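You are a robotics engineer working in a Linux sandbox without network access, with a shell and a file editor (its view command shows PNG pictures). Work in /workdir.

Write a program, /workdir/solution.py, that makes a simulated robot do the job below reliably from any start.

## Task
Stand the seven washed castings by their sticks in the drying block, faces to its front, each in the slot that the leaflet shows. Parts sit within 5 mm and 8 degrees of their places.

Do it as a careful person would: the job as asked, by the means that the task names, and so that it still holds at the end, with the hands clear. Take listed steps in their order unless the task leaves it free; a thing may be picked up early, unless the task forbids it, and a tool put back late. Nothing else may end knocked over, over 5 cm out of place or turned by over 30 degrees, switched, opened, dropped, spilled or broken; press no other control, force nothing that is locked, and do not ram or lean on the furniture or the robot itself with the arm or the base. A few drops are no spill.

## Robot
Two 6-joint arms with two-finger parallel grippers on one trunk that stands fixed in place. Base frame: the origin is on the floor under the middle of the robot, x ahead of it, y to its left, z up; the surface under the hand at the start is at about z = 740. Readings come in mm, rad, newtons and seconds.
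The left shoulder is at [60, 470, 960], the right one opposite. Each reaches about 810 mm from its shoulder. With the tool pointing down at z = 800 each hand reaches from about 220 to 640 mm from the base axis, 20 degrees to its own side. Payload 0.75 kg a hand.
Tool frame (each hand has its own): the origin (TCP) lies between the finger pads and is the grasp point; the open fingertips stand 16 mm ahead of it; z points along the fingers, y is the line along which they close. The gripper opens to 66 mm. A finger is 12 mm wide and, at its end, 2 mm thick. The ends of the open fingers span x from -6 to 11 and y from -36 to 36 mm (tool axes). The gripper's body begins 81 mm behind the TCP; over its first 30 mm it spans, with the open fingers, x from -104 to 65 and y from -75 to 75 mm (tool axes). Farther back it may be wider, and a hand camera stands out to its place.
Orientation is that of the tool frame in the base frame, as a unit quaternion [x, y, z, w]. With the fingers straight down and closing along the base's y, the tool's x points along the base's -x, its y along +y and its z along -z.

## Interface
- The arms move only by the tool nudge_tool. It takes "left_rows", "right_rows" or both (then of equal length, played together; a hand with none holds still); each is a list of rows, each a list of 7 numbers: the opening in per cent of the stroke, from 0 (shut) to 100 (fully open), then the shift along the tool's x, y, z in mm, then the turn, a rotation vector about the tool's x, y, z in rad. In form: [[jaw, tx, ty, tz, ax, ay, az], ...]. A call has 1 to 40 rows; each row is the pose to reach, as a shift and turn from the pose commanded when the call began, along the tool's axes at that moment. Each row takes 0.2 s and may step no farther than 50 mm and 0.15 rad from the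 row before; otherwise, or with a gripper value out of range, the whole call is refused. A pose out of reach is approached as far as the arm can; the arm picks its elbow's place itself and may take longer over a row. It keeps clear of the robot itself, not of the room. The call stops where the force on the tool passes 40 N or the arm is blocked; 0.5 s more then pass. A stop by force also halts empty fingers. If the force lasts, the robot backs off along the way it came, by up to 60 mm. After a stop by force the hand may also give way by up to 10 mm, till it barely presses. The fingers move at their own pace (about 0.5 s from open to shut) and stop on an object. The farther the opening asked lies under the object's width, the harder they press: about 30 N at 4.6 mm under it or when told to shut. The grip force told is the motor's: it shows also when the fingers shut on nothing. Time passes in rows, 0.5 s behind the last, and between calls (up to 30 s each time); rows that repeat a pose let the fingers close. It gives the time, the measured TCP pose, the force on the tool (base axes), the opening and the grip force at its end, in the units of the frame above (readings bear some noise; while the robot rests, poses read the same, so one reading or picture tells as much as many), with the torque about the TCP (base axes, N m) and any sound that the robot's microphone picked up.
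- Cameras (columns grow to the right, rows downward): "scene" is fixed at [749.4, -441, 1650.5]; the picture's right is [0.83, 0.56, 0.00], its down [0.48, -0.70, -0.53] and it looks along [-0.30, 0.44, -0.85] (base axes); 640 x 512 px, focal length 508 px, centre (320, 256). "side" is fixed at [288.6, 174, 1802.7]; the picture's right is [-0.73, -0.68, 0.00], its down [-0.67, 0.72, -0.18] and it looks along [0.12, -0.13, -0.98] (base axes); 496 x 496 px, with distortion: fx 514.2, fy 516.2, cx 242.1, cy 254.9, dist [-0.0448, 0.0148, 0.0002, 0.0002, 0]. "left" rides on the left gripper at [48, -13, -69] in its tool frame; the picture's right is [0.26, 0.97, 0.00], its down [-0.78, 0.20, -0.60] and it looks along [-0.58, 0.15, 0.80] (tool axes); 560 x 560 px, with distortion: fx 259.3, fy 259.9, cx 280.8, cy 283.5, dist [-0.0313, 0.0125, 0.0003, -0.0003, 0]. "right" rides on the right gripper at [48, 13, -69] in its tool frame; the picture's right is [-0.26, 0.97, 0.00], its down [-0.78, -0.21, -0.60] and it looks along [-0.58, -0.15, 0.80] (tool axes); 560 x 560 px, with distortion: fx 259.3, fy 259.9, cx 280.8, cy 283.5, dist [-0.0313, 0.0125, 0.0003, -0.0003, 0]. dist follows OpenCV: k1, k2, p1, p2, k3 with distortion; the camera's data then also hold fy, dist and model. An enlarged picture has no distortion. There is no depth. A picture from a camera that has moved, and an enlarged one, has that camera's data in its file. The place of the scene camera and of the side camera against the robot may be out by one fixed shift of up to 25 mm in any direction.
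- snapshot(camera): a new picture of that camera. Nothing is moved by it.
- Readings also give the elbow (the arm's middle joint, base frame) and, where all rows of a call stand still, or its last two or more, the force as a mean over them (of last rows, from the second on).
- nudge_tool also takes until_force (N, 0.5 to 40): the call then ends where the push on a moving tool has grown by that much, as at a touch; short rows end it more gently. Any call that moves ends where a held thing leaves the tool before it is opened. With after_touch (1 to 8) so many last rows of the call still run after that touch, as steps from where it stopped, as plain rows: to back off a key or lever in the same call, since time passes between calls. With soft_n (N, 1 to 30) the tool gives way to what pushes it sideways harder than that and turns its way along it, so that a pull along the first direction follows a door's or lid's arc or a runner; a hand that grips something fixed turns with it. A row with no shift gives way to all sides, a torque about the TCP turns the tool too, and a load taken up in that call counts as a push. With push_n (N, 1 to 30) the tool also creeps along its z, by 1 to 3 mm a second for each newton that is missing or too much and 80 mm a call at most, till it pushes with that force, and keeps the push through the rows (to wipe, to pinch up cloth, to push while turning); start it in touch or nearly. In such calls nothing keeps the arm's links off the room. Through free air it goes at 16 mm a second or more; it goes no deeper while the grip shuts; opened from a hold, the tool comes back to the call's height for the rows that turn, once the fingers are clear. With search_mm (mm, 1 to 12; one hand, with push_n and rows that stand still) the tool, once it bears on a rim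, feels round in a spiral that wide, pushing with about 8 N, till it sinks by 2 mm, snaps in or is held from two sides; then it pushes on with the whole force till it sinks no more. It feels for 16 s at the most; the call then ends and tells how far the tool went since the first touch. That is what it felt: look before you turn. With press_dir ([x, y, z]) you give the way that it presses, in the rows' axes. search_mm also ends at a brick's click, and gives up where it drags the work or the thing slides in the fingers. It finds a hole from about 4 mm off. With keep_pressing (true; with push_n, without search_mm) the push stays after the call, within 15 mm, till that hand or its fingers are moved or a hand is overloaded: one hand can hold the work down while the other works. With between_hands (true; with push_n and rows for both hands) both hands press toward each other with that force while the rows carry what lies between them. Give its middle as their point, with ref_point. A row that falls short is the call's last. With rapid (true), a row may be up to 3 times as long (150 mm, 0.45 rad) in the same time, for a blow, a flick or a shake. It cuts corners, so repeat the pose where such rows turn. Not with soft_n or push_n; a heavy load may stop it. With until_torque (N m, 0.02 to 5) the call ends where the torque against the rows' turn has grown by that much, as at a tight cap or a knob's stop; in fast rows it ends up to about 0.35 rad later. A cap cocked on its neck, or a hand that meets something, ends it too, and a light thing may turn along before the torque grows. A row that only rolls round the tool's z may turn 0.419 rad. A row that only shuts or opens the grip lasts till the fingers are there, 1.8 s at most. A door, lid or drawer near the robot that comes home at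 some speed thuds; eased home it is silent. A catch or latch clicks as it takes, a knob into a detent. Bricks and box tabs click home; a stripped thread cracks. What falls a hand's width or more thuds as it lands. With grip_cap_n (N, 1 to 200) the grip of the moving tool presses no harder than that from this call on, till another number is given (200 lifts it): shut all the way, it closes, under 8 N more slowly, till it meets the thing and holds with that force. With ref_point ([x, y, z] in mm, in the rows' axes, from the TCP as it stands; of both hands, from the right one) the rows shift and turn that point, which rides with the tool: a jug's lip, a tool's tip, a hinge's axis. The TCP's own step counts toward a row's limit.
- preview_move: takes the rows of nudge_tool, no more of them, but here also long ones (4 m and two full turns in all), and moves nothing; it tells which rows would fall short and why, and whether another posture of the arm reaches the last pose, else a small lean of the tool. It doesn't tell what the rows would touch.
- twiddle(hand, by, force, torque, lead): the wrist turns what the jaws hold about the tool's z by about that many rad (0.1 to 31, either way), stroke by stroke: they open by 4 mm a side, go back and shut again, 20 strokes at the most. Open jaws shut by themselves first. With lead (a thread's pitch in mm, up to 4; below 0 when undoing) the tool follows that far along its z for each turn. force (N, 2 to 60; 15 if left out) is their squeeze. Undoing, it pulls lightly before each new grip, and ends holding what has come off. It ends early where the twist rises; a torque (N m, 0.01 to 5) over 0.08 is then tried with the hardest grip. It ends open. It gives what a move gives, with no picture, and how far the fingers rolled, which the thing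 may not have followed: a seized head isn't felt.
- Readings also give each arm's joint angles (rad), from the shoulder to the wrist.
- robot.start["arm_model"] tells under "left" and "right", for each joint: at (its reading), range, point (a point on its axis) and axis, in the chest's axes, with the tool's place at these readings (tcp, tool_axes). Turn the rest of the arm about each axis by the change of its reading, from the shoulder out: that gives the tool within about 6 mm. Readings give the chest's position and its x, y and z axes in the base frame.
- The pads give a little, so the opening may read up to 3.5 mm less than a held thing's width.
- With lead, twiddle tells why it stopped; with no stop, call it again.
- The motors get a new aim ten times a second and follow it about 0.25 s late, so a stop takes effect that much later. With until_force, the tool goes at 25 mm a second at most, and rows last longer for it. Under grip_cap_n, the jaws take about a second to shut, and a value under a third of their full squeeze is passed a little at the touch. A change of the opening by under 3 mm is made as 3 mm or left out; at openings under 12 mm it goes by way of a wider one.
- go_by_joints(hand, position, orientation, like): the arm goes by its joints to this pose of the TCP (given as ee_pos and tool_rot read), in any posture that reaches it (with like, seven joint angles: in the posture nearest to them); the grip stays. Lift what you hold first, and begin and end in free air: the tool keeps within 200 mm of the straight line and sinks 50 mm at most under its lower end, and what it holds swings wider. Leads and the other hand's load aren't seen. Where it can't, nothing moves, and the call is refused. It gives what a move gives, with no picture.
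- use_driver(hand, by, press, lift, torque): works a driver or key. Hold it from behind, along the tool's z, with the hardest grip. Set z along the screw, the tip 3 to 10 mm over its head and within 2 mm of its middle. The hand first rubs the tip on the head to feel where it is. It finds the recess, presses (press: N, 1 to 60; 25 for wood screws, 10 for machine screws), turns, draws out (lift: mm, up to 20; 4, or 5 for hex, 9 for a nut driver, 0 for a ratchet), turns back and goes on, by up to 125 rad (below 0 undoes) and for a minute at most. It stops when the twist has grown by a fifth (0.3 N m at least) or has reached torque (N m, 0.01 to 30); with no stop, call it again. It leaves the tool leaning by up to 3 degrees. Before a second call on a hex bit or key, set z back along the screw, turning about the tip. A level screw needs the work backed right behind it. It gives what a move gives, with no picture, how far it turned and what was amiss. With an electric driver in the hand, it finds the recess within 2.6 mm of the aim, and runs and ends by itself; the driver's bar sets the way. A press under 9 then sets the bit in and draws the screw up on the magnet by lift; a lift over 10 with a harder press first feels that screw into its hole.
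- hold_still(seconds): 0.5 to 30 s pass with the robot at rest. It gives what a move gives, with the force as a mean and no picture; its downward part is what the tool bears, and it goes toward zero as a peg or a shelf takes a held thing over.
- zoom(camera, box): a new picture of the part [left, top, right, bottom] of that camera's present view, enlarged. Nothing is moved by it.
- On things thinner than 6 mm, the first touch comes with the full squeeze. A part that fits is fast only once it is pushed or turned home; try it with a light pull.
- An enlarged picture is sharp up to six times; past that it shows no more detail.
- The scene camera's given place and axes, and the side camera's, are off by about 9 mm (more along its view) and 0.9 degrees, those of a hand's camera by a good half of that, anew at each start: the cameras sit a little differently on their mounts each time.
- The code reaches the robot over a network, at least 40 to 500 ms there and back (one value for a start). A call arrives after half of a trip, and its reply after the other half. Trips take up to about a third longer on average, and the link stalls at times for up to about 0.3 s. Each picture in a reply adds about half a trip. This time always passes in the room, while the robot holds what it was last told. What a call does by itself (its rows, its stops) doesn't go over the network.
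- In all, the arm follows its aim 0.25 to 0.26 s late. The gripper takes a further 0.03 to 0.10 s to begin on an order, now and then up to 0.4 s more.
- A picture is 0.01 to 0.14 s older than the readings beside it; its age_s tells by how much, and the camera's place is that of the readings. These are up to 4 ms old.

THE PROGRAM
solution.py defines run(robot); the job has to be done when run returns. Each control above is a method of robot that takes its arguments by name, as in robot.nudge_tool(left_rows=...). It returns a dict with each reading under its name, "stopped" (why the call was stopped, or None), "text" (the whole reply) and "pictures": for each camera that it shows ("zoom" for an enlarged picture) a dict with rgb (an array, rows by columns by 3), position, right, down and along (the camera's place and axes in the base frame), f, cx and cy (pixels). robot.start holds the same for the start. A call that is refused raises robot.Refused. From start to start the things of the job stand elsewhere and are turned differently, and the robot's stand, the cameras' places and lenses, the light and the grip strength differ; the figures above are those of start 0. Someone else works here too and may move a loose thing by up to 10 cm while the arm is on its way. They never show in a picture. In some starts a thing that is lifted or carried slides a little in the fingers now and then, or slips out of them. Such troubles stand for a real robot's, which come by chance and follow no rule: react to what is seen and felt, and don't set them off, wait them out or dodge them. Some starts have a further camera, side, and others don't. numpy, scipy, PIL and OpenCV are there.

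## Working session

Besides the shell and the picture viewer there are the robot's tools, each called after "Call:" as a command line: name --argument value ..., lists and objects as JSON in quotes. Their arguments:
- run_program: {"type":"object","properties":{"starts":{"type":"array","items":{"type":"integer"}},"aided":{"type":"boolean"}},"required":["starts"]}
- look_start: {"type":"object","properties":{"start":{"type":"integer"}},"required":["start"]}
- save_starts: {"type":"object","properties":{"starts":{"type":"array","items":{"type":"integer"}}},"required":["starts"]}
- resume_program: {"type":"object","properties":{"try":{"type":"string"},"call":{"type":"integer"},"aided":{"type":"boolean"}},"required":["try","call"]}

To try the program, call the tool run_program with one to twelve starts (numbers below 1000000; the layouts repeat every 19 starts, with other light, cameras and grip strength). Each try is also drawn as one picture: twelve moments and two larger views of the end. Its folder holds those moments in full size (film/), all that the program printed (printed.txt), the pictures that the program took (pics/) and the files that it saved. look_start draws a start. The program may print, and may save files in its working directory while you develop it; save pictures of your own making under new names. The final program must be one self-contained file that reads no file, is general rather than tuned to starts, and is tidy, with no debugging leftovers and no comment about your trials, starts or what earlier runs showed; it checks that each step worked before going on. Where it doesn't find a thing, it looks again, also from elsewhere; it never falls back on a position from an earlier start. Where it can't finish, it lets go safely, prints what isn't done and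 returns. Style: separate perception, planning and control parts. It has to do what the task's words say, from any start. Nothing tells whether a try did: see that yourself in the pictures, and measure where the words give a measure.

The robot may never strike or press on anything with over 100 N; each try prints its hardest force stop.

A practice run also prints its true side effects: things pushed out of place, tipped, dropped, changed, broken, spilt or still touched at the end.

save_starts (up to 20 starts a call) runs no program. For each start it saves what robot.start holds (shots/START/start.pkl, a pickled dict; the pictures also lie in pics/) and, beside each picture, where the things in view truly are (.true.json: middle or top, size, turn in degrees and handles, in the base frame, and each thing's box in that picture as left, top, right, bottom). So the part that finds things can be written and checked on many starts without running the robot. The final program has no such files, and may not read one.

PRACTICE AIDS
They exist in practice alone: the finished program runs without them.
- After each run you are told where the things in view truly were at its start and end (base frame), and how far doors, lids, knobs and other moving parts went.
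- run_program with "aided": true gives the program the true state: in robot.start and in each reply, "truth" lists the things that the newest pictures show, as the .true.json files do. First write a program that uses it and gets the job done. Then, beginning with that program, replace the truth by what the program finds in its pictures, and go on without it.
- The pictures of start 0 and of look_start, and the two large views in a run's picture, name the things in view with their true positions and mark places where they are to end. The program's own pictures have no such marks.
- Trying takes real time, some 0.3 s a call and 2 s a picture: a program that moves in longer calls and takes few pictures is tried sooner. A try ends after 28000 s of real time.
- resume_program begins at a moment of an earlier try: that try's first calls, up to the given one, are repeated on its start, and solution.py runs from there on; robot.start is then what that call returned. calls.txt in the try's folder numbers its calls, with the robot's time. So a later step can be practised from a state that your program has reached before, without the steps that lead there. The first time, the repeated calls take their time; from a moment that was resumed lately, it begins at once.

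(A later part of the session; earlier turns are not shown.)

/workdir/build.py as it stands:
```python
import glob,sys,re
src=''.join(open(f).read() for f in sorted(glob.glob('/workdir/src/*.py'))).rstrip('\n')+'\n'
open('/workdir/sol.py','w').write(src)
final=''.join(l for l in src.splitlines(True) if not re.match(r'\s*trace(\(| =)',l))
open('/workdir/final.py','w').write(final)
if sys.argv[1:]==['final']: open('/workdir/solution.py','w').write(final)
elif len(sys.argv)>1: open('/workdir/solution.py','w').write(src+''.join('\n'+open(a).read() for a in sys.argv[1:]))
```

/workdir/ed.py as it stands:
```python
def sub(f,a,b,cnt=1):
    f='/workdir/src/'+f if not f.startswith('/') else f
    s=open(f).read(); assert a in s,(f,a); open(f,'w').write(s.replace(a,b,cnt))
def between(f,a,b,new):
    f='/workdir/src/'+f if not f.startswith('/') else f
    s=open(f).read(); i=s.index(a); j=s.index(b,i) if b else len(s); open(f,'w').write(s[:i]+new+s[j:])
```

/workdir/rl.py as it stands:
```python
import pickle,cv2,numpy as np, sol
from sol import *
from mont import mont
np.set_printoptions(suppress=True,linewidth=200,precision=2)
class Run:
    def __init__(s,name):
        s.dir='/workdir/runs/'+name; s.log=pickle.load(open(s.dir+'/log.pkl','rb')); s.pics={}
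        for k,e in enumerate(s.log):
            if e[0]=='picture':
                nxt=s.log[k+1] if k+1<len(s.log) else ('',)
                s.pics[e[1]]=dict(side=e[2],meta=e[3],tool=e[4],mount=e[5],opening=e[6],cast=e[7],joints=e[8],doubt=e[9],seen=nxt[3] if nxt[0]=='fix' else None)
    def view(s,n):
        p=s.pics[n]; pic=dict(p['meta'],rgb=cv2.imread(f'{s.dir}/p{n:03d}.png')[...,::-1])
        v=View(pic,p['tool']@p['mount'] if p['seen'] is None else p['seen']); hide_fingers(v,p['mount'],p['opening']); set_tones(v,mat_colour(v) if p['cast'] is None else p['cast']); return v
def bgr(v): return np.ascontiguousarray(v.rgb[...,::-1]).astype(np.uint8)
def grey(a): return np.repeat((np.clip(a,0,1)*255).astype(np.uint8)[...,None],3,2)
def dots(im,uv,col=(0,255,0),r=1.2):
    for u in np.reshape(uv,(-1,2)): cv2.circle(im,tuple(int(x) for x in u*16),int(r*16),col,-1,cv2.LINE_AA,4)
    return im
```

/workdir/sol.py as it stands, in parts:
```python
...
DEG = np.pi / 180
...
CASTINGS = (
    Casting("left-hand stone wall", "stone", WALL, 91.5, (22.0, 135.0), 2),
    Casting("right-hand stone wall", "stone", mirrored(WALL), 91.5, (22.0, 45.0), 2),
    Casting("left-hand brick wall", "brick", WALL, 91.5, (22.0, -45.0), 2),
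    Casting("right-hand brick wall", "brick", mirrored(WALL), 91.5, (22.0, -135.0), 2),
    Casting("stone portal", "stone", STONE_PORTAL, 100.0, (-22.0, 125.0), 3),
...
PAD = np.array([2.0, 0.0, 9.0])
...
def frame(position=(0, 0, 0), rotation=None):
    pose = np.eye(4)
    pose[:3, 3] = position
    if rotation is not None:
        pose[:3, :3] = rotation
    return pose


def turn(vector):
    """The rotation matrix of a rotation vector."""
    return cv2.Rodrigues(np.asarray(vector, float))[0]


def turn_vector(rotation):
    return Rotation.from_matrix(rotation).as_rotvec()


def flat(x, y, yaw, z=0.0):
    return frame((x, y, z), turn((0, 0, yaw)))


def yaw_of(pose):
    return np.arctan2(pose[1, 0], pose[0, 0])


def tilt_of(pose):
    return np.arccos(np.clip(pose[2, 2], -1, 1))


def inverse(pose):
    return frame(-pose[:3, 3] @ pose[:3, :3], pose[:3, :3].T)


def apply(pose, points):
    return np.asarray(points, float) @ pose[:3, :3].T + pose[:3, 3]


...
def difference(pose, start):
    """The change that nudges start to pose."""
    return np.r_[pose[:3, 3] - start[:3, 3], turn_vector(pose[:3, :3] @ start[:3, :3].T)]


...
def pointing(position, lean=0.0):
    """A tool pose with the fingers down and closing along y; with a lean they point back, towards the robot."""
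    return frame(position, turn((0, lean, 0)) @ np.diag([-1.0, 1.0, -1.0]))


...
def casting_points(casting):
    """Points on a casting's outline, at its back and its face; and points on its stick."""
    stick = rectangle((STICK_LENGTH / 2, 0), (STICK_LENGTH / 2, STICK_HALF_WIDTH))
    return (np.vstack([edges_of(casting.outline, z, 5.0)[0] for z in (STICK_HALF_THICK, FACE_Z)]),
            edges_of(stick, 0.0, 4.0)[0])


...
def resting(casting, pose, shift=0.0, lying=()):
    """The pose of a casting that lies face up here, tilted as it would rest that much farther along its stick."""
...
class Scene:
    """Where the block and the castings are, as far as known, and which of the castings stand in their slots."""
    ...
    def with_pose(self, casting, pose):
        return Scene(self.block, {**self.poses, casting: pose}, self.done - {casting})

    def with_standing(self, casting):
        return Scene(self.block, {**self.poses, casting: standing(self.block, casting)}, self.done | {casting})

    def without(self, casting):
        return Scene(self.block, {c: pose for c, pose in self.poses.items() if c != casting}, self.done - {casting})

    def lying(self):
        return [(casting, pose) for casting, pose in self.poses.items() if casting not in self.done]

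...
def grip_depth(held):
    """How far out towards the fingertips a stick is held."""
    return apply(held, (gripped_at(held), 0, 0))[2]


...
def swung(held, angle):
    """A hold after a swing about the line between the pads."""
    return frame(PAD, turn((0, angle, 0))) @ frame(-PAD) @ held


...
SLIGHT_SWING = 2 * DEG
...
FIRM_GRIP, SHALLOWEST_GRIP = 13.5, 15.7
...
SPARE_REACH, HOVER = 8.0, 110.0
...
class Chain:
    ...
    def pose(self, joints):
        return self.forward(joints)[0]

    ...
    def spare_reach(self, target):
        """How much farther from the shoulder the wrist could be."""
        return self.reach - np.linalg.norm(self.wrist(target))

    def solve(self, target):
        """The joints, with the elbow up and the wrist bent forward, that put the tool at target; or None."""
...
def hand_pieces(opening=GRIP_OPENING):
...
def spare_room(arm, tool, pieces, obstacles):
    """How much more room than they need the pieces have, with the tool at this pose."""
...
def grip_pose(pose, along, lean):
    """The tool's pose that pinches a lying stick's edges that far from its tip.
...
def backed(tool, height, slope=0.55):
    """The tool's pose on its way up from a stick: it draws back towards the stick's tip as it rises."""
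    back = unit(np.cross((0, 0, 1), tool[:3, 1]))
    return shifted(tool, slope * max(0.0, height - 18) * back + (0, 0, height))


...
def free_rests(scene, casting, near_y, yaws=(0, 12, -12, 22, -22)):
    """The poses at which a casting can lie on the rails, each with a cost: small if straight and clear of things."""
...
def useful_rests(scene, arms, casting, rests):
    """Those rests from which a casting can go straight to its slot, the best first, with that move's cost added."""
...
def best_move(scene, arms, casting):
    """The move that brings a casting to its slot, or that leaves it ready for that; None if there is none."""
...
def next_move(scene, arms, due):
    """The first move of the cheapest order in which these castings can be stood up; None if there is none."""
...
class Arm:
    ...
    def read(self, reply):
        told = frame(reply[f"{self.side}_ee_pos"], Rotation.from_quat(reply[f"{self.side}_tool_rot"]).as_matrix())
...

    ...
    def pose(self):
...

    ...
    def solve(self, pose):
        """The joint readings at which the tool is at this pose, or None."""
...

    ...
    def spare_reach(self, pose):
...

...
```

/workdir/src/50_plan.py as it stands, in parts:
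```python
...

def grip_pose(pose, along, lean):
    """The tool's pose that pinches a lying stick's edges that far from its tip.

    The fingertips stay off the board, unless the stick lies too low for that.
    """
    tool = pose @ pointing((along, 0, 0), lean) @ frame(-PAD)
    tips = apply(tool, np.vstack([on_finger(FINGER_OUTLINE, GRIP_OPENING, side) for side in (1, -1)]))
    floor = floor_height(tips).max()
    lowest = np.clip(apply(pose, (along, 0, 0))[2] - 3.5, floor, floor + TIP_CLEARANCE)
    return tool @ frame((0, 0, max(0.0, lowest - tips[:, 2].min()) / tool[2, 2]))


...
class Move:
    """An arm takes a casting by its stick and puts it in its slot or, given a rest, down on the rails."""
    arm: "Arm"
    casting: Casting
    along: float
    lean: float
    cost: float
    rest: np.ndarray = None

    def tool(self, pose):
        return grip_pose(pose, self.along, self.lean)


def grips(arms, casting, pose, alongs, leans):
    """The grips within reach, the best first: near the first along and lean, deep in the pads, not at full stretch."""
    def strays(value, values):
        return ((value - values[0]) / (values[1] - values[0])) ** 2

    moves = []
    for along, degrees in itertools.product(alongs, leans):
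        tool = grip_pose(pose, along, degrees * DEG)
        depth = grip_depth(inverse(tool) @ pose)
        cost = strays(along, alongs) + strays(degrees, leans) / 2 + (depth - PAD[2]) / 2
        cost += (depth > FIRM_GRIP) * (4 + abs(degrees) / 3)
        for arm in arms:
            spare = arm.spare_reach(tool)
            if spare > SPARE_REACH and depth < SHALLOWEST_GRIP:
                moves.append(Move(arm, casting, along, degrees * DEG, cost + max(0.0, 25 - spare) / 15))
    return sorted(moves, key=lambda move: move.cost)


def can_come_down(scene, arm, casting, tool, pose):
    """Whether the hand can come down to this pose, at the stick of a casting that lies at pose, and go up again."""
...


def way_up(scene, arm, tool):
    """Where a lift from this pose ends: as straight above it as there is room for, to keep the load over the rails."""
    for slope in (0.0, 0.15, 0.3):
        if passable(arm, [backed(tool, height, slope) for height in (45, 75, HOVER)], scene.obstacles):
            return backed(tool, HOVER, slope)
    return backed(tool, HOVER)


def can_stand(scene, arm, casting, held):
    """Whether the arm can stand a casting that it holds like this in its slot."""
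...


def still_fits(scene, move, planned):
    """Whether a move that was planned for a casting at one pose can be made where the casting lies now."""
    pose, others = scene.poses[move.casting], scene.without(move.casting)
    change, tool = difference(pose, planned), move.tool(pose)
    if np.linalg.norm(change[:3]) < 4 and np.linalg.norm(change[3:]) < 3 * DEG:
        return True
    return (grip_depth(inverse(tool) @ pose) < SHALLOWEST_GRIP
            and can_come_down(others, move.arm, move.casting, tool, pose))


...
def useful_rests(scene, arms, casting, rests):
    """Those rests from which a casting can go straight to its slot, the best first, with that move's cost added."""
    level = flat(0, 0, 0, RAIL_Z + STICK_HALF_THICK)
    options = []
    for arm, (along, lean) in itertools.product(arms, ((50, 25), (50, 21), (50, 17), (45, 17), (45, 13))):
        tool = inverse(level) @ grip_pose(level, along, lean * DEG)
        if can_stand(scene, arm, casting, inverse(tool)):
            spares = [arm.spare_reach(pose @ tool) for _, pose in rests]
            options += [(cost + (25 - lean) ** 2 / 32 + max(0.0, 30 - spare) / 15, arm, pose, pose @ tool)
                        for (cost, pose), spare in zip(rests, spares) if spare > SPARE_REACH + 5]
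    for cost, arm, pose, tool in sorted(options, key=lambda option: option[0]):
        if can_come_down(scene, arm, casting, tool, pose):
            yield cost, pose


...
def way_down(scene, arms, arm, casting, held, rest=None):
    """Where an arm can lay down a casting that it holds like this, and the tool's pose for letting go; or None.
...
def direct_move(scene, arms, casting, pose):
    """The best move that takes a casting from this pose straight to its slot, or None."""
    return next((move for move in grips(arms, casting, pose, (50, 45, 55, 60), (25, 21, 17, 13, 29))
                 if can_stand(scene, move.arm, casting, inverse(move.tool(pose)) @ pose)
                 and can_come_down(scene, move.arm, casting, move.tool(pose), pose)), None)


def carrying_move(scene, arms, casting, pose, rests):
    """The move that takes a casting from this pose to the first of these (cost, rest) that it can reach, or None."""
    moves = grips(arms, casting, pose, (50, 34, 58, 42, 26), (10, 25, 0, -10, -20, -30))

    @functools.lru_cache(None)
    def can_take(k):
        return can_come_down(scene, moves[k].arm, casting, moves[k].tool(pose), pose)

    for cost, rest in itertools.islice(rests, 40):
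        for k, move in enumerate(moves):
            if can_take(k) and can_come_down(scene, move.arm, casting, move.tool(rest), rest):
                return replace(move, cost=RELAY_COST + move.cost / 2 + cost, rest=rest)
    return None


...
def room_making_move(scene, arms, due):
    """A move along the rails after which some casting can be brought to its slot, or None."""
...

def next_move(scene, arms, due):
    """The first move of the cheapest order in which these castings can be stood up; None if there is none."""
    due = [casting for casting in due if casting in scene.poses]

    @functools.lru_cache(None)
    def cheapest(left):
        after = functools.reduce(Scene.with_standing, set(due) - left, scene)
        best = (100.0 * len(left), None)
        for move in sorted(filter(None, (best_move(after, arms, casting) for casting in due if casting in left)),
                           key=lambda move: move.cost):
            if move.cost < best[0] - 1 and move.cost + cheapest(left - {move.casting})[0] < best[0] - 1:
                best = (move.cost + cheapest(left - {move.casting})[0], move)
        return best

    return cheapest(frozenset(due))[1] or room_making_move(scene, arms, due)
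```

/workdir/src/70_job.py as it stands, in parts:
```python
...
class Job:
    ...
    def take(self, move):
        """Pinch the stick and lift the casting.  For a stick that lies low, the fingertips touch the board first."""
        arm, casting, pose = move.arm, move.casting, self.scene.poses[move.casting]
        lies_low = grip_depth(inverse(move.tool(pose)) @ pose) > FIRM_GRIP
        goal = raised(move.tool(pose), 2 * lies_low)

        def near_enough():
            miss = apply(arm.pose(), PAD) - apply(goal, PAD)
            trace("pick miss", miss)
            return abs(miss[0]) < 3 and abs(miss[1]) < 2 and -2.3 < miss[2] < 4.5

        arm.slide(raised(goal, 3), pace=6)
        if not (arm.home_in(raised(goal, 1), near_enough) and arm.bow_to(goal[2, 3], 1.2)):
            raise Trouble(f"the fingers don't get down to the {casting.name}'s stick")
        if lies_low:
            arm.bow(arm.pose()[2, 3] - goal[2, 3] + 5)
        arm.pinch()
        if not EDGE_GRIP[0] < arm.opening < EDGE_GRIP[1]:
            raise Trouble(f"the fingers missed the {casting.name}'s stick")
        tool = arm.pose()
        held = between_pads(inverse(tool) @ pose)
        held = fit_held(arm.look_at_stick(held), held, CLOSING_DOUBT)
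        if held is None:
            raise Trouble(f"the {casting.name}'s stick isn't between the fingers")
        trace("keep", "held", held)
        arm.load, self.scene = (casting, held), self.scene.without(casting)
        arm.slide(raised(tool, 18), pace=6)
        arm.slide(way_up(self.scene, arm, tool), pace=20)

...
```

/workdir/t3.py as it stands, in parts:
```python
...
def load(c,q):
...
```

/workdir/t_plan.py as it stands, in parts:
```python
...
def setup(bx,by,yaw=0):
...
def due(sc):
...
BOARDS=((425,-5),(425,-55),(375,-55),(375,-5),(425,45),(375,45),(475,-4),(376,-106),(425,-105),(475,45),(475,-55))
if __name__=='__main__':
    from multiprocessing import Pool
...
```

```bash
cd /workdir && cat > t29.py <<'E'
import glob,re
for f in sorted(glob.glob('runs/02[2-9]_start*/log.txt'))+sorted(glob.glob('runs/03*_start*/log.txt')):
    L=open(f).read().split('\n'); last=None; fell=None
    for i,l in enumerate(L):
        if l.startswith('MOVE'): mv=l.split()
        if l.startswith('fit casting'):
            if fell and fell[0]==mv[1]:
                print(f[5:17],fell[0],'from',fell[1],'to',re.sub(r'\s+',' ',l[12:l.find('[array')]),' '.join(mv[2:5])); fell=None
            last=re.sub(r'\s+',' ',l[12:l.find(']')+1])
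        if 'left the tool' in l and l.startswith('EVENT') or l.startswith('EVENT') and l.endswith('fell'): fell=(mv[1],last)
E
python t29.py; sed -n '/^def find_castings/,$p' src/36_find.py | head -5; cat src/36_find.py | sed -n 60,203p
```

```text
023_start105 6 from [ -56.7 -276.9 761. ] to [ -57.2 -276.4 761. ] [ 0. -0. -0.7]  right 50 25
023_start115 0 from [-113. -85. 761.] to [-127.9 -93.1 761. ] [ 0. -0. 2.9]  right 50 -10
023_start115 0 from [-117.6 119.8 761. ] to [-117.6 116.5 761. ] [-0. 0. 0.1]  left 50 25
025_start103 1 from [ -56.7 -404.9 761. ] to [ -96.3 -449.4 789. ] [ 4.5 21.3 36.8]  right 50 25
025_start103 4 from [-56.7 395. 761. ] to [-59.8 400.3 761. ] [ 0. -0. -4.4]  left 50 25
025_start120 3 from [-116.3 -108.4 761. ] to [-131.2 -105.8 768.1] [-4. 2.3 -0.9]  right 50 25
025_start124 3 from [-115.8 -112.7 761. ] to [-117.6 -110.1 761. ] [ 0. -0. 0.7]  right 50 25
025_start124 1 from [ -56.9 -405.1 761. ] to [ -74.5 -344.8 770.2] [ 15.7 3.6 -26.3]  right 42 0
025_start124 1 from [ -74.5 -344.5 768.7] to [ -90.2 -321.2 775.9] [ 12.4 9.4 -27.1]  right 50 0
025_start128 4 from [-56.4 392.3 761. ] to [-56.8 390.2 761. ] [-0. 0. 0.8]  left 50 25
027_start131 2 from [-116.6 120. 761. ] to [-130.3 73.8 769.5] [-15.2 4.1 24.1]  left 55 21
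027_start131 0 from [-117.7 19.4 761. ] to [-119.1 18.1 761. ] [-0. 0. 0.4]  left 50 25
027_start131 1 from [ -52.5 -399.4 761. ] to [ -67.1 -393.6 766. ] [14.4 1.5 -4. ]  right 50 29
027_start133 2 from [-117.8 122.4 761. ] to [-126.3 33.8 768.4] [-15. 1.8 39.9]  left 60 25
def find_castings(views, castings):
    """The poses of those of these castings that the views show lying, the surest taken first."""
    found = {}
    for yaws, least in ((np.arange(-24, 25, 4), 0.58), (np.arange(0, 360, 5), 0.42)):
        matches = {}
    return score, resting(casting, pose, -3)


def find_castings(views, castings):
    """The poses of those of these castings that the views show lying, the surest taken first."""
    found = {}
    for yaws, least in ((np.arange(-24, 25, 4), 0.58), (np.arange(0, 360, 5), 0.42)):
        matches = {}
        while len(found) < len(castings):
            for casting in set(castings) - set(found) - set(matches):
                matches[casting] = match_casting(views, casting, yaws * DEG)
            casting = max(matches, key=lambda casting: matches[casting][0])
            score, pose = matches.pop(casting)
            if score < least:
                break
            found[casting] = pose
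            hulls = [apply(pose, at_height(casting.outline, FACE_Z)),
                     apply(pose, at_height(stick_outline(casting.stick_top), 0.0))]
            views = [without_things(view, hulls) for view in views]
            matches = {other: match for other, match in matches.items()
                       if np.linalg.norm(match[1][:2, 3] - pose[:2, 3]) > 60}
    return found


def fit_lying(view, casting, pose, reaches):
    """Fit a lying casting's outline and its stick's to a view.  Gives its pose and the shares of both that fit."""
    def model(points, ways):
        return lambda change: (apply(moved_about(pose, 50, change), points), ways @ pose[:3, :3].T, view.pose)

    eye = view.eye_in(pose)
    groups = [(view, tint(view, casting.colour), 0.3, model(*casting_silhouette(casting, 3.0, 0.8, eye))),
              (view, view.tone * np.float32([0.15, 1, 1]), 0.07, model(*stick_silhouette(STICK_CLEAN - 4, eye)))]
    freedom = 0.03 if tilt_of(pose) < 0.2 * DEG and abs(pose[2, 3] - RAIL_Z) < 2 else 1.5
    doubt = spread_of((4, 4, freedom), np.array([freedom, freedom, 4]) * DEG)
    change, _, shares = fit_edges(groups, doubt, reaches, noise=(0.6, 0.15))
    return moved_about(pose, 50, change), np.array(shares)


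def fit_casting(view, casting, pose, lying):
    """Refine a lying casting's pose, trying each way in which it may rest, also on others.  None if it isn't there."""
    for reaches in ((7.0, 3.5, 2.0), (3.0, 1.5, 0.8, 0.6)):
        starts = []
        for under, shift in itertools.product(((), lying), (0, -5, 5)):
            start = resting(casting, pose, shift, under)
            if all(np.linalg.norm(difference(start, other)[3:]) > 2 * DEG for other in starts):
                starts.append(start)
        fits = [fit_lying(view, casting, start, reaches) for start in starts]
        pose, shares = max(fits, key=lambda fit: fit[1] @ (0.3, 1) - 0.15 * (tilt_of(fit[0]) > 3 * DEG))
    trace("fit casting", pose[:3, 3].round(1), (turn_vector(pose[:3, :3]) / DEG).round(1), [np.round(f[1], 2) for f in fits])
    return pose if shares[1] > 0.45 else None


def lies_face_down(view, casting, pose):
    """Whether the stick's washed end, which is stuck to the casting's back, shows on top of it."""
    patch = apply(pose, edges_of(rectangle((casting.stick_top + 7, 0), (3.0, 1.5)), FACE_Z, 1.0)[0])
    return view.sees(patch).all() and np.median(view.values_at(tint(view, "wash"), patch)) > 0.8


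# ---- the block ----

def block_groups(view, block, poses):
    """The groups for fit_edges that show the block; poses(change) gives the block's pose and the camera's."""
    top = BLOCK_Z + MARK_THICKNESS
    frames = joined(silhouette(rectangle(casting.slot, SLOT_FRAME_HALF), BLOCK_Z, top, 1.2, 0.8, view.eye_in(block))
                    for casting in CASTINGS)
    dots = joined(edges_of(circle(dot_of(casting), DOT_RADIUS / np.cos(np.pi / 28), count=29), top, 9.0, closed=False)
                  for casting in CASTINGS)
    rim = edges_of(rectangle((0, 0), BLOCK_HALF), BLOCK_Z, 5.0, 3.0)

    def model(points, ways):
        shown = view.sees(apply(block, points))

        def edges(change):
            pose, camera = poses(change)
            return apply(pose, points[shown]), ways[shown] @ pose[:3, :3].T, camera
        return edges if shown.sum() > 8 else None

    groups = [(view, -view.rgb[..., 0], 10, model(*frames)),
              (view, view.rgb, 15, model(*dots)),
              (view, view.rgb, 15, model(*rim))]
    return [group for group in groups if group[3] is not None]


def search_block_marks(view, block, reach):
    """The camera's shift, within reach (x, y, z), at which the slots' frames and dots best cover their colours."""
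    marks = []
    for casting in CASTINGS:
        frame_rings = [along_line(rectangle(casting.slot, SLOT_FRAME_HALF + out), 12.0)[0] for out in (-1.3, 2.5)]
        dot_rings = [circle(dot_of(casting), radius, count=7)[1:] for radius in (4.5, 10.0)]
        marks += [("frame", *frame_rings), (casting.colour + " dot", *dot_rings)]
    maps = {colour: likeness(view, colour) * view.clear for colour in {"block", *(mark[0] for mark in marks)}}

    def cover(colour, ring, shifts):
        return view.values_at(maps[colour], apply(block, at_height(ring, BLOCK_Z)) - shifts[:, None]).mean(axis=1)

    best = np.zeros(3)
    for half, step in ((np.asarray(reach), np.array([3.0, 2.5, 1.5])), (np.full(3, 3.0), np.full(3, 0.6))):
        shifts = best + np.array(list(itertools.product(*(np.arange(-h, h + s, s) for h, s in zip(half, step)))))
        scores = sum(cover(colour, inside, shifts) * cover("block", around, shifts) for colour, inside, around in marks)
        best = shifts[np.argmax(scores)]
    trace("block marks", best, scores.max())
    return best if scores.max() > 0.9 else None


def locate_at_block(view, block, doubt):
    """The camera's pose from the block's marks, and its covariance; or None.  doubt is that of the view's own pose."""
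    start = view.pose
    if np.sqrt(np.diag(doubt)[:3].max()) > 1.5:
        shift = search_block_marks(view, block, np.clip(5 * np.sqrt(np.diag(doubt)[:3]), 6, 22))
        if shift is None:
            return None
        start = shifted(start, shift)
    groups = block_groups(view.at(start), block, lambda change: (block, nudged(start, change)))
    if len(groups) < 2:
        return None
    doubt = 4 * doubt + spread_of(1.0, 0.3 * DEG)
    change, spread, shares = fit_edges(groups, doubt, (3.0, 2.0, 1.2, 0.7, 0.5), noise=0.12)
    trace("block shares", np.round(shares, 2))
    return (nudged(start, change), 9 * spread) if np.mean(shares[:2]) > 0.35 else None


def fit_block(views, pose):
    """Refine the block's pose from views whose own poses are known.  None if it isn't there."""
    groups = [group for view in views
              for group in block_groups(view, pose, lambda change, view=view: (nudged(pose, change), view.pose))]
    if not groups:
        return None
    doubt = spread_of((5, 5, 0.05), np.array([1e-3, 1e-3, 2]) * DEG)
    change, _, shares = fit_edges(groups, doubt, (5.0, 2.5, 1.5), noise=0.5)
    trace("block shares", np.round(shares, 2))
    return nudged(pose, change) if np.median(shares) > 0.5 else None


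def find_block(views):
    """The block's pose, wherever on the board it stands, or None."""
    patches = [("block", rectangle((0, 0), BLOCK_HALF), 0.6)]
    patches += [("block", rectangle(casting.slot, SLOT_FRAME_HALF), -0.03) for casting in CASTINGS]
    patches += [("brick", circle(dot_of(casting), DOT_RADIUS), 0.06)
                for casting in CASTINGS if casting.colour == "brick"]
    score, pose = best_match(views, patches, BLOCK_Z, np.array([200, 300]), np.arange(-20, 21, 2) * DEG)
    trace("match block", score)
    return fit_block(views, pose) if score > 0.08 else None
```

```bash
cd /workdir && cat > t30.py <<'E'
# Monte-Carlo: can the planner take a casting after a fall?
from t_plan import *
import os,collections
from multiprocessing import Pool
def stages(b):
    arms,sc=setup(*b); out=[]
    while len(sc.done)<7:
        g=next_move(sc,arms,due(sc))
        if g is None: break
        out.append((b,{CASTINGS.index(c):p for c,p in sc.poses.items()},[CASTINGS.index(c) for c in sc.done],CASTINGS.index(g.casting)))
        sc=sc.with_pose(g.casting,g.rest) if g.rest is not None else sc.with_standing(g.casting)
    return out
def scene_of(poses,done): return Scene(flat(68,0,0),{CASTINGS[k]:p for k,p in poses.items()},frozenset(CASTINGS[k] for k in done))
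def fall(stage,rng):
    b,poses,done,k=stage; sc=scene_of(poses,done); c=CASTINGS[k]
    while True:
        mid=apply(poses[k],(95,0,0))[:2]+rng.normal((-14,0),(13,14)); yaw=rng.normal(0,27*DEG)
        p=resting(c,flat(*mid,yaw)@frame((-95,0,0)),0,sc.without(c).lying())
        pts=apply(p,np.vstack(casting_points(c)))
        if not ((np.abs(pts[:,0]-68)<40)&(np.abs(pts[:,1])<180)).any() and tilt_of(p)<35*DEG: return b,{**poses,k:p},done,k
def test(case):
    b,poses,done,k=case; arms,_=setup(*b); sc=scene_of(poses,done); c=CASTINGS[k]; t=time.time()
    m=best_move(sc,arms,c); n=0
    while m is None and n<6:
        g=next_move(sc,arms,due(sc)); n+=1
        if g is None: return 'STUCK',time.time()-t
        if g.casting is c: return 'room',time.time()-t
        sc=sc.with_pose(g.casting,g.rest) if g.rest is not None else sc.with_standing(g.casting)
        m=best_move(sc,arms,c)
    return ('later' if n else 'ok') if m else 'STUCK',time.time()-t
if __name__=='__main__':
    if not os.path.exists('v/falls.pkl'):
        with Pool() as p: S=sum(p.map(stages,BOARDS),[])
        rng=np.random.default_rng(1); pickle.dump([fall(S[rng.integers(len(S))],rng) for _ in range(400)],open('v/falls.pkl','wb'))
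    F=pickle.load(open('v/falls.pkl','rb'))
    ids=list(range(int(sys.argv[1]))) if sys.argv[1].isdigit() else pickle.load(open(sys.argv[1],'rb'))
    with Pool() as p: R=p.map(test,[F[i] for i in ids],1)
    print(collections.Counter(r[0] for r in R),'slowest',round(max(r[1] for r in R)))
    bad=[i for i,r in zip(ids,R) if r[0]=='STUCK']; pickle.dump(bad,open(sys.argv[2],'wb'))
    for i in bad[:45]:
        b,poses,done,k=F[i]; p=poses[k]; print(i,b,k,done,p[:3,3].round(),(turn_vector(p[:3,:3])/DEG).round())
E
time python t30.py 240 v/bad0.pkl
```

```text
Counter({'ok': 219, 'STUCK': 15, 'room': 6}) slowest 16
49 (425, 45) 0 [2] [-103.  190.  753.] [ 11.  -6. -45.]
69 (425, -55) 3 [] [-92. -74. 754.] [-17. -11.  48.]
70 (475, -4) 0 [] [-146.  -61.  768.] [ -0.   8. -10.]
73 (425, -5) 3 [1] [ -75. -409.  768.] [ 0.  8. 12.]
80 (475, -4) 4 [2, 1, 0, 3] [-74. 369. 768.] [-1.  8. 13.]
98 (475, -55) 1 [] [ -73. -429.  768.] [-0.  8. 17.]
130 (425, -55) 2 [1, 3] [ -34. -451.  753.] [-11.  -8.  48.]
143 (375, -55) 6 [0, 4, 2, 1, 5, 3] [ -72. -341.  764.] [-3.  3. 30.]
146 (425, 45) 6 [0, 4, 2, 1, 5, 3] [ -75. -315.  765.] [-3.  3. 22.]
148 (376, -106) 1 [0, 3] [ -40. -490.  749.] [-12. -10.  41.]
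151 (375, -5) 6 [0, 4, 2, 1, 5, 3] [ -75. -312.  765.] [-3.  3. 16.]
157 (475, -4) 6 [0, 4, 2, 1, 5, 3] [ -71. -340.  764.] [-3.  3. 26.]
166 (375, -55) 1 [3] [ -71. -353.  767.] [ 14.   2. -25.]
189 (375, -5) 0 [2, 3] [-125.  -50.  768.] [-4.  7. 49.]
207 (375, -5) 6 [0, 4, 2, 1, 5, 3] [ -75. -303.  767.] [-6.  5. 25.]
real	1m44.042s
user	3m17.654s
sys	0m0.725s
```

```bash
cd /workdir && cat > t31.py <<'E'
from t30 import *
F=pickle.load(open('v/falls.pkl','rb'))
for i in map(int,sys.argv[1:]):
    b,poses,done,k=F[i]; arms,_=setup(*b); sc=scene_of(poses,done); c=CASTINGS[k]; pose=poses[k]; o=sc.without(c)
    obs=np.vstack([o.obstacles,apply(pose,casting_points(c)[0])])
    arm=max(arms,key=lambda a:a.spare_reach(grip_pose(pose,40,0)))
    print('case',i,b,k,pose[:3,3].round(),(turn_vector(pose[:3,:3])/DEG).round(),arm.side,'useful',len(list(itertools.islice(useful_rests(o,arms,c,free_rests(o,c,33)),40))),'free',len(free_rests(o,c,33)))
    for along in (10,18,26,34,42,50,58):
        row=[]
        for lean in (25,10,-10,-30):
            tool=grip_pose(pose,along,lean*DEG); tools=[backed(tool,h) for h in (0,18,45,75,HOVER)]
            rooms=np.array([[spare_room(arm,t,[pc],obs) for pc in hand_pieces()] for t in tools]); w=np.unravel_index(rooms.argmin(),rooms.shape)
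            row.append(f"d{grip_depth(inverse(tool)@pose):2.0f} r{min(arm.spare_reach(t) for t in tools):3.0f} m{rooms.min():4.1f}@{w[0]}p{w[1]} {all(arm.solve(t) is not None for t in tools):d}")
        print(' ',along,' | '.join(row))
E
python t31.py 49 70 73 130 143 151 166 189
```

```text
case 49 (425, 45) 0 [-103.  190.  753.] [ 11.  -6. -45.] left useful 40 free 58
  10 d17 r154 m-1.5@0p1 1 | d17 r209 m-0.0@0p1 1 | d18 r284 m 0.1@0p1 1 | d17 r356 m-3.4@0p4 1
  18 d17 r146 m-3.6@0p1 1 | d17 r201 m-3.4@0p1 1 | d17 r276 m-0.2@0p1 1 | d17 r347 m 0.1@0p1 1
  26 d17 r139 m-2.6@0p1 1 | d17 r193 m-3.2@0p1 1 | d17 r268 m-3.0@0p1 1 | d17 r339 m-1.9@0p1 1
  34 d17 r131 m-0.0@0p1 1 | d17 r185 m-0.5@0p1 1 | d17 r260 m-3.3@0p1 1 | d17 r331 m-3.3@0p1 1
  42 d16 r123 m-0.0@0p1 1 | d16 r177 m-0.0@0p1 1 | d17 r252 m 0.1@0p1 1 | d17 r323 m-1.6@0p1 1
  50 d16 r115 m-0.0@0p1 1 | d16 r169 m-0.0@0p1 1 | d17 r244 m 0.1@0p1 1 | d17 r315 m 0.1@0p1 1
  58 d16 r107 m-0.0@0p1 1 | d16 r161 m-0.0@0p1 1 | d16 r236 m 0.1@0p1 1 | d16 r307 m 0.1@0p1 1
case 70 (475, -4) 0 [-146.  -61.  768.] [ -0.   8. -10.] right useful 2 free 27
  10 d 9 r 53 m 3.5@0p6 1 | d 9 r 79 m15.1@0p2 1 | d 9 r112 m14.2@0p0 1 | d 9 r137 m14.1@0p0 1
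  18 d 9 r 48 m-1.3@0p6 1 | d 9 r 75 m 9.0@0p2 1 | d 9 r109 m 8.1@0p0 1 | d 9 r136 m10.1@0p0 1
  26 d 9 r 43 m-6.1@0p6 1 | d 9 r 71 m 4.9@0p0 1 | d 9 r106 m 6.1@0p0 1 | d 9 r134 m 5.9@0p0 1
  34 d 9 r 38 m-6.5@0p6 1 | d 9 r 67 m-0.6@0p0 1 | d 9 r102 m-0.5@0p0 1 | d 9 r131 m-1.3@0p0 1
  42 d 9 r 33 m-8.1@0p6 1 | d 9 r 62 m-2.6@0p1 1 | d 9 r 99 m-2.6@0p1 1 | d 9 r128 m-2.5@0p1 1
  50 d10 r 28 m-6.9@0p6 1 | d10 r 58 m-2.4@0p1 1 | d 9 r 95 m-2.8@0p0 1 | d10 r126 m-2.5@0p0 1
  58 d11 r 22 m-7.6@0p6 1 | d11 r 53 m-1.3@0p1 1 | d10 r 91 m-1.3@0p1 1 | d11 r123 m-1.3@0p1 1
case 73 (425, -5) 3 [ -75. -409.  768.] [ 0.  8. 12.] right useful 40 free 59
  10 d 9 r184 m 7.3@0p1 1 | d 9 r233 m 7.7@0p1 1 | d 9 r303 m 8.7@0p1 1 | d 9 r375 m 7.4@0p1 0
  18 d 9 r176 m 5.4@0p3 1 | d 9 r225 m 6.5@0p1 1 | d 9 r295 m 7.6@0p1 1 | d 9 r367 m 6.2@0p1 0
  26 d 9 r168 m 3.2@0p1 1 | d 9 r217 m 4.7@0p1 1 | d 9 r288 m 5.4@0p1 1 | d 9 r360 m 4.5@0p1 0
  34 d 9 r160 m-1.9@0p1 1 | d 9 r209 m-1.6@0p1 1 | d 9 r280 m-1.0@0p1 1 | d 9 r352 m-0.5@0p1 0
  42 d 9 r152 m-2.4@0p0 1 | d 9 r201 m-2.0@0p0 1 | d 9 r272 m-1.5@0p0 1 | d 9 r344 m-1.7@0p1 0
  50 d10 r144 m-2.3@0p0 1 | d10 r193 m-2.3@0p0 1 | d 9 r264 m-2.3@0p0 1 | d10 r337 m-2.3@0p0 0
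  58 d11 r135 m-2.2@0p0 1 | d11 r185 m-2.3@0p0 1 | d10 r256 m-2.3@0p0 1 | d11 r329 m-2.3@0p0 0
case 130 (425, -55) 2 [ -34. -451.  753.] [-11.  -8.  48.] right useful 40 free 100
  10 d17 r238 m-2.9@0p0 1 | d17 r281 m-2.1@0p0 1 | d18 r331 m 0.1@0p0 1 | d18 r360 m 0.1@0p0 1
  18 d17 r231 m-2.1@0p0 1 | d17 r275 m-2.4@0p0 1 | d17 r326 m-2.1@0p0 1 | d17 r357 m-2.1@0p0 1
  26 d16 r225 m-2.8@0p0 1 | d16 r269 m-3.0@0p0 1 | d17 r321 m-2.5@0p0 1 | d17 r354 m-2.1@0p0 1
  34 d16 r219 m-1.7@0p0 1 | d16 r263 m-2.7@0p0 1 | d17 r316 m-2.6@0p0 1 | d17 r350 m-2.4@0p0 1
  42 d16 r212 m 0.2@0p0 1 | d16 r257 m 0.2@0p0 1 | d17 r311 m-0.6@0p0 1 | d16 r346 m-3.1@0p0 1
  50 d16 r206 m 0.6@0p0 1 | d16 r251 m 0.6@0p0 1 | d17 r306 m 0.7@0p0 1 | d16 r343 m-1.0@0p0 1
  58 d16 r199 m 0.9@0p0 1 | d16 r245 m 1.0@0p0 1 | d17 r300 m 1.1@0p0 1 | d16 r339 m 1.0@0p2 1
case 143 (375, -55) 6 [ -72. -341.  764.] [-3.  3. 30.] right useful 40 free 267
  10 d 9 r244 m 4.0@0p0 1 | d 9 r294 m 4.6@0p0 1 | d 9 r364 m 4.9@0p0 1 | d 9 r433 m 1.7@0p5 0
  18 d 9 r236 m 3.6@0p0 1 | d 9 r286 m 4.1@0p0 1 | d 9 r356 m 4.5@0p0 1 | d 9 r425 m 3.4@0p0 0
  26 d 9 r228 m 0.2@0p1 1 | d 9 r278 m 0.8@0p1 1 | d 9 r349 m 1.3@0p1 1 | d 9 r417 m 1.8@0p1 0
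  34 d 9 r220 m-2.8@0p1 1 | d 9 r270 m-2.6@0p1 1 | d 9 r341 m-2.4@0p1 1 | d 9 r410 m-2.1@0p1 0
  42 d10 r212 m-2.4@0p1 1 | d 9 r262 m-2.3@0p1 1 | d 9 r333 m-2.0@0p1 1 | d10 r402 m-1.4@0p1 0
  50 d10 r204 m-1.7@0p0 1 | d10 r254 m-1.7@0p0 1 | d 9 r325 m-1.9@0p1 1 | d10 r395 m-2.0@0p1 0
  58 d10 r196 m-1.8@0p0 1 | d10 r246 m-1.7@0p0 1 | d10 r318 m-1.4@0p0 1 | d11 r387 m-1.7@0p0 0
case 151 (375, -5) 6 [ -75. -312.  765.] [-3.  3. 16.] right useful 40 free 267
  10 d 9 r210 m 4.0@0p0 1 | d 9 r258 m 4.6@0p0 1 | d 9 r327 m 5.0@0p0 1 | d 9 r394 m 2.1@0p5 0
  18 d 9 r202 m 3.5@0p0 1 | d 9 r251 m 4.0@0p0 1 | d 9 r319 m 4.5@0p0 1 | d 9 r386 m 3.3@0p0 1
  26 d 9 r194 m 2.3@0p1 1 | d 9 r243 m 3.3@0p1 1 | d 9 r312 m 3.6@0p1 1 | d 9 r379 m 2.9@0p0 1
  34 d 9 r186 m-2.3@0p1 1 | d 9 r235 m-2.0@0p1 1 | d 9 r304 m-1.6@0p1 1 | d10 r372 m-1.0@0p1 1
  42 d10 r178 m-2.5@0p0 1 | d 9 r227 m-2.3@0p0 1 | d 9 r297 m-2.1@0p1 1 | d10 r365 m-2.1@0p1 1
  50 d10 r170 m-2.1@0p1 1 | d10 r220 m-2.1@0p1 1 | d10 r289 m-2.2@0p0 1 | d10 r358 m-2.1@0p1 1
  58 d11 r162 m-1.7@0p0 1 | d10 r212 m-1.7@0p0 1 | d10 r282 m-1.7@0p0 1 | d11 r350 m-1.7@0p0 1
case 166 (375, -55) 1 [ -71. -353.  767.] [ 14.   2. -25.] right useful 40 free 59
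  10 d 9 r272 m 3.5@0p1 1 | d 9 r321 m 4.0@0p1 1 | d 9 r385 m 4.6@0p1 1 | d 9 r438 m-0.9@0p5 0
  18 d 9 r265 m 2.8@0p1 1 | d 9 r313 m 3.2@0p1 1 | d 9 r378 m 3.9@0p1 1 | d 9 r434 m 2.7@0p1 0
  26 d 9 r257 m 2.4@0p1 1 | d 9 r306 m 2.5@0p1 1 | d 9 r371 m 1.7@0p0 1 | d10 r428 m 2.6@0p1 0
  34 d10 r249 m-0.2@0p0 1 | d10 r298 m-0.2@0p0 1 | d 9 r364 m-0.2@0p0 1 | d10 r423 m 0.4@0p0 0
  42 d11 r241 m-2.1@0p1 1 | d10 r291 m-1.9@0p1 1 | d10 r357 m-1.4@0p1 1 | d11 r417 m-1.4@0p1 0
  50 d11 r233 m-2.1@0p1 1 | d11 r283 m-1.6@0p1 1 | d11 r350 m-1.5@0p1 1 | d11 r410 m-1.4@0p1 0
  58 d12 r225 m-1.6@0p1 1 | d12 r276 m-1.6@0p1 1 | d11 r343 m-1.6@0p1 1 | d12 r404 m-1.6@0p1 0
case 189 (375, -5) 0 [-125.  -50.  768.] [-4.  7. 49.] left useful 40 free 123
  10 d 9 r 75 m 0.4@0p1 1 | d 9 r 50 m-0.1@0p1 1 | d 9 r 13 m-8.6@0p5 1 | d 9 r-26 m-20.2@0p5 0
  18 d 9 r 78 m-1.7@0p1 1 | d 9 r 54 m-1.7@0p1 1 | d 9 r 17 m-3.4@0p5 1 | d 9 r-21 m-15.0@0p5 0
  26 d 9 r 81 m-2.3@0p1 1 | d 9 r 58 m-2.5@0p1 1 | d 9 r 22 m-2.3@0p1 1 | d 9 r-16 m-9.8@0p5 0
  34 d 9 r 84 m-2.0@0p1 1 | d 9 r 61 m-2.3@0p1 1 | d 9 r 26 m-1.7@0p1 1 | d 9 r-11 m-8.0@0p4 0
  42 d 9 r 86 m-1.5@0p0 1 | d 9 r 65 m-1.5@0p0 1 | d 9 r 30 m-1.4@0p0 1 | d 9 r -6 m-8.7@0p4 0
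  50 d10 r 89 m-3.0@0p6 1 | d10 r 68 m-1.8@0p0 1 | d 9 r 34 m-2.0@0p0 1 | d10 r -2 m-8.7@0p4 0
  58 d12 r 92 m-5.9@0p6 1 | d11 r 71 m-2.9@0p0 1 | d10 r 38 m-2.7@0p0 1 | d11 r  3 m-8.7@0p4 1
```

```bash
cd /workdir && cp -r src src_v8 && cat ed.py && cat > /tmp/e.py <<'E'
from ed import *
f='src/50_plan.py'
sub(f,'''def grip_pose(pose, along, lean):
    """The tool's pose that pinches a lying stick's edges that far from its tip.

    The fingertips stay off the board, unless the stick lies too low for that.
    """
    tool = pose @ pointing((along, 0, 0), lean) @ frame(-PAD)
''','''def grip_pose(pose, along, lean, roll=0.0):
    """The tool's pose that pinches a lying stick's edges that far from its tip, leaning along it and rolled about it.

    The fingertips stay off the board, unless the stick lies too low for that.
    """
    tool = pose @ frame(rotation=turn((roll, 0, 0))) @ pointing((along, 0, 0), lean) @ frame(-PAD)
''')
sub(f,'''    lean: float
    cost: float
    rest: np.ndarray = None

    def tool(self, pose):
        return grip_pose(pose, self.along, self.lean)


def grips(arms, casting, pose, alongs, leans):''','''    lean: float
    roll: float
    cost: float
    rest: np.ndarray = None

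    def tool(self, pose):
        return grip_pose(pose, self.along, self.lean, self.roll)

    def held(self, pose):
        return inverse(self.tool(pose)) @ pose


def grips(arms, casting, pose, alongs, leans, rolls=(0,)):''')
between(f,'''    moves = []
    for along, degrees in''','''    return sorted(moves, key=lambda move: move.cost)''','''    moves = []
    for along, lean, roll in itertools.product(alongs, leans, rolls):
        tool = grip_pose(pose, along, lean * DEG, roll * DEG)
        depth = grip_depth(inverse(tool) @ pose)
        cost = strays(along, alongs) + strays(lean, leans) / 2 + abs(roll) / 2 + (depth - PAD[2]) / 2
        cost += (depth > FIRM_GRIP) * (4 + abs(lean) / 3)
        for arm in arms:
            spare = arm.spare_reach(tool)
            if spare > SPARE_REACH and depth < SHALLOWEST_GRIP:
                moves.append(Move(arm, casting, along, lean * DEG, roll * DEG, cost + max(0.0, 25 - spare) / 15))
''')
E
PYTHONPATH=.:$PYTHONPATH python /tmp/e.py; sed -n 1,55p src/50_plan.py
```

```text
def sub(f,a,b,cnt=1):
    f='/workdir/src/'+f if not f.startswith('/') else f
    s=open(f).read(); assert a in s,(f,a); open(f,'w').write(s.replace(a,b,cnt))
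def between(f,a,b,new):
    f='/workdir/src/'+f if not f.startswith('/') else f
    s=open(f).read(); i=s.index(a); j=s.index(b,i) if b else len(s); open(f,'w').write(s[:i]+new+s[j:])
# ---- gripping a stick ----

def grip_pose(pose, along, lean):
    """The tool's pose that pinches a lying stick's edges that far from its tip.

    The fingertips stay off the board, unless the stick lies too low for that.
    """
    tool = pose @ pointing((along, 0, 0), lean) @ frame(-PAD)
    tips = apply(tool, np.vstack([on_finger(FINGER_OUTLINE, GRIP_OPENING, side) for side in (1, -1)]))
    floor = floor_height(tips).max()
    lowest = np.clip(apply(pose, (along, 0, 0))[2] - 3.5, floor, floor + TIP_CLEARANCE)
    return tool @ frame((0, 0, max(0.0, lowest - tips[:, 2].min()) / tool[2, 2]))


def backed(tool, height, slope=0.55):
    """The tool's pose on its way up from a stick: it draws back towards the stick's tip as it rises."""
    back = unit(np.cross((0, 0, 1), tool[:3, 1]))
    return shifted(tool, slope * max(0.0, height - 18) * back + (0, 0, height))


@dataclass
class Move:
    """An arm takes a casting by its stick and puts it in its slot or, given a rest, down on the rails."""
    arm: "Arm"
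    casting: Casting
    along: float
    lean: float
    cost: float
    rest: np.ndarray = None

    def tool(self, pose):
        return grip_pose(pose, self.along, self.lean)


def grips(arms, casting, pose, alongs, leans):
    """The grips within reach, the best first: near the first along and lean, deep in the pads, not at full stretch."""
    def strays(value, values):
        return ((value - values[0]) / (values[1] - values[0])) ** 2

    moves = []
    for along, degrees in itertools.product(alongs, leans):
        tool = grip_pose(pose, along, degrees * DEG)
        depth = grip_depth(inverse(tool) @ pose)
        cost = strays(along, alongs) + strays(degrees, leans) / 2 + (depth - PAD[2]) / 2
        cost += (depth > FIRM_GRIP) * (4 + abs(degrees) / 3)
        for arm in arms:
            spare = arm.spare_reach(tool)
            if spare > SPARE_REACH and depth < SHALLOWEST_GRIP:
                moves.append(Move(arm, casting, along, degrees * DEG, cost + max(0.0, 25 - spare) / 15))
    return sorted(moves, key=lambda move: move.cost)


def can_come_down(scene, arm, casting, tool, pose):
    """Whether the hand can come down to this pose, at the stick of a casting that lies at pose, and go up again."""
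    obstacles = np.vstack([scene.obstacles, apply(pose, casting_points(casting)[0])])Traceback (most recent call last):
  File "/tmp/e.py", line 3, in <module>
    sub(f,'''def grip_pose(pose, along, lean):
    ~~~^^^^^^^^^^^^^^^^^^^^^^^^^^^^^^^^^^^^^^^
        """The tool's pose that pinches a lying stick's edges that far from its tip.
        ^^^^^^^^^^^^^^^^^^^^^^^^^^^^^^^^^^^^^^^^^^^^^^^^^^^^^^^^^^^^^^^^^^^^^^^^^^^^
    ...<9 lines>...
        tool = pose @ frame(rotation=turn((roll, 0, 0))) @ pointing((along, 0, 0), lean) @ frame(-PAD)
        ^^^^^^^^^^^^^^^^^^^^^^^^^^^^^^^^^^^^^^^^^^^^^^^^^^^^^^^^^^^^^^^^^^^^^^^^^^^^^^^^^^^^^^^^^^^^^^
    ''')
    ^^^^
  File "/workdir/ed.py", line 3, in sub
    s=open(f).read(); assert a in s,(f,a); open(f,'w').write(s.replace(a,b,cnt))
      ~~~~^^^
FileNotFoundError: [Errno 2] No such file or directory: '/workdir/src/src/50_plan.py'
```

```bash
cd /workdir && sed -i "s#f='src/50_plan.py'#f='50_plan.py'#" /tmp/e.py && cat >> /tmp/e.py <<'E'
sub(f,'''def still_fits(scene, move, planned):''','''def will_stand(scene, arm, casting, held):
    """Whether the arm can stand a casting even if this planned hold comes out a little swung."""
    return all(can_stand(scene, arm, casting, swung(held, angle)) for angle in (SLIGHT_SWING, -SLIGHT_SWING))


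def still_fits(scene, move, planned):''')
sub(f,'''    change, tool = difference(pose, planned), move.tool(pose)
''','''    change = difference(pose, planned)
''')
sub(f,'''    return (grip_depth(inverse(tool) @ pose) < SHALLOWEST_GRIP
            and can_come_down(others, move.arm, move.casting, tool, pose))
''','''    return grip_depth(move.held(pose)) < SHALLOWEST_GRIP and can_reach(others, move, pose)
''')
sub(f,'''def way_up(scene, arm, tool):''','''def can_reach(scene, move, pose):
    """Whether the hand can come down for a move's grip if the casting lies at this pose."""
    return can_come_down(scene, move.arm, move.casting, move.tool(pose), pose)


def way_up(scene, arm, tool):''')
sub(f,'''        if can_stand(scene, arm, casting, inverse(tool)):''','''        if will_stand(scene, arm, casting, inverse(tool)):''')
sub(f,'''                 if can_stand(scene, move.arm, casting, inverse(move.tool(pose)) @ pose)
                 and can_come_down(scene, move.arm, casting, move.tool(pose), pose)), None)''','''                 if will_stand(scene, move.arm, casting, move.held(pose)) and can_reach(scene, move, pose)), None)''')
sub(f,'''

    @functools.lru_cache(None)
    def can_take(k):
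        return can_come_down(scene, moves[k].arm, casting, moves[k].tool(pose), pose)

''','''
    can_take = functools.lru_cache(None)(lambda k: can_reach(scene, moves[k], pose))
''')
sub(f,'''can_take(k) and can_come_down(scene, move.arm, casting, move.tool(rest), rest):''','''can_take(k) and can_reach(scene, move, rest):''')
sub(f,'''def next_move(scene, arms, due):''','''def rescuing_move(scene, arms, due):
    """A move, by any grip at all, that gets a casting that has fallen askew back on to the rails; or None."""
    for casting in due:
        pose, others = scene.poses[casting], scene.without(casting)
        if tilt_of(pose) < 2 * DEG and abs(yaw_of(pose)) < 5 * DEG:
            continue
        moves = grips(arms, casting, pose, (34, 26, 42, 50, 58, 20), (10, 25, 0, -10, -20, -30), (0, 8, -8))
        for move in itertools.islice((move for move in moves if can_reach(others, move, pose)), 6):
            found = way_down(others, arms, move.arm, casting, move.held(pose))
            if found is not None:
                return replace(move, rest=found[0])
    return None


def next_move(scene, arms, due):''')
sub(f,'''[1] or room_making_move(scene, arms, due)''','''[1] or room_making_move(scene, arms, due) or rescuing_move(scene, arms, due)''')
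sub('70_job.py','grip_depth(inverse(move.tool(pose)) @ pose) > FIRM_GRIP','grip_depth(move.held(pose)) > FIRM_GRIP')
E
PYTHONPATH=.:$PYTHONPATH python /tmp/e.py && python build.py dev.py && python t_plan.py && time python t30.py v/bad0.pkl v/bad1.pkl
```

```text
425 -5 6.1s 1r25/50(28,8.2) 3r0/50>-390@0 3r25/50(179,8.2) 2l29/60(18,20.3) 0l-30/42>120@0 0l25/50(171,15.5) 4l25/50(188,15.6) 5l25/50(90,15.6) 6r25/50(191,15.6)
425 -55 4.5s 3r25/50(216,8.2) 1r25/50(72,15.5) 2r-10/34>-400@0 2r25/50(147,9.2) 0r-10/50>120@0 0l25/50(131,15.5) 4l25/50(145,15.6) 5l25/50(44,15.6) 6r25/50(232,15.6)
375 -55 4.4s 3r25/50(249,8.2) 1r25/50(95,15.5) 2r-10/50>-400@0 2r25/50(174,9.2) 0r0/50>120@0 0l25/50(157,15.5) 4l25/50(167,15.6) 5l25/50(62,15.6) 6r25/50(259,15.6)
375 -5 3.4s 2l25/50(40,9.2) 3r21/50(209,4.2) 0r10/50>20@0 0l25/50(200,15.5) 1r25/50(50,15.5) 4l25/50(212,15.6) 5l25/50(109,15.6) 6r25/50(215,15.6)
425 45 5.5s 2l25/50(63,9.2) 0l0/42>120@0 0l25/50(209,15.5) 3l-10/50>-110@0 3r25/50(139,15.5) 1r-10/50>20@0 1l25/50(139,15.5) 4l25/50(229,15.6) 5l25/50(134,15.6) 6r25/50(148,15.6)
375 45 7.1s 2l25/50(86,9.2) 0l0/50>120@0 0l25/50(240,15.5) 3l0/50>-110@0 3r25/50(166,15.5) 1r0/50>20@0 1l25/50(166,15.5) 4l25/50(256,15.6) 5l25/50(155,15.6) 6r25/50(170,15.6)
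475 -4 13.7s 2l10/50>140@0 0r-10/34>41@22 0l25/50(140,8.6) 3r-10/50>-90@0 3r25/50(145,15.5) 1r-10/50>21@22 1l25/50(70,15.5) 2l-30/34>-70@0 2r21/50(79,12.0) 4l25/50(160,15.6) 5l25/50(67,15.6) 6r25/50(161,15.6)
376 -106 9.6s 0r25/50(59,8.2) 3r25/50(286,15.5) 1r25/50(140,15.5) 2r10/50>-400@0 2r25/50(217,15.5) 5l10/50>31@22 6r25/50(301,15.6) 5r25/45(188,10.7) 4l25/50(120,15.6)
425 -105 8.0s 0r25/50(37,8.2) 3r25/50(251,15.5) 1r25/50(115,15.5) 2r0/50>-400@0 2r25/50(187,15.5) 4l25/50(101,15.6) 5l-10/50>62@-12 6r25/50(270,15.6) 5r17/45(165,11.4)
475 45 6.3s 2l25/50(37,9.2) 0l-10/42>120@0 0l25/50(174,15.5) 3l-30/50>-110@0 3r21/50(111,12.0) 1r-30/50>28@12 1l25/50(109,15.5) 4l25/50(198,15.6) 5l25/50(109,15.6) 6r25/50(122,15.6)
475 -55 6.9s 1r25/50(46,8.2) 3r0/50>-390@0 3r25/50(181,8.2) 2r-30/42>-378@-12 2r25/50(117,9.2) 0r-30/34>130@0 0l21/50(103,12.0) 4l25/50(119,15.6) 6r25/50(200,15.6) 5l29/50(21,14.6)
Counter({'room': 13, 'STUCK': 2}) slowest 20
70 (475, -4) 0 [] [-146.  -61.  768.] [ -0.   8. -10.]
98 (475, -55) 1 [] [ -73. -429.  768.] [-0.  8. 17.]
real	0m57.619s
user	1m46.499s
sys	0m0.187s
```

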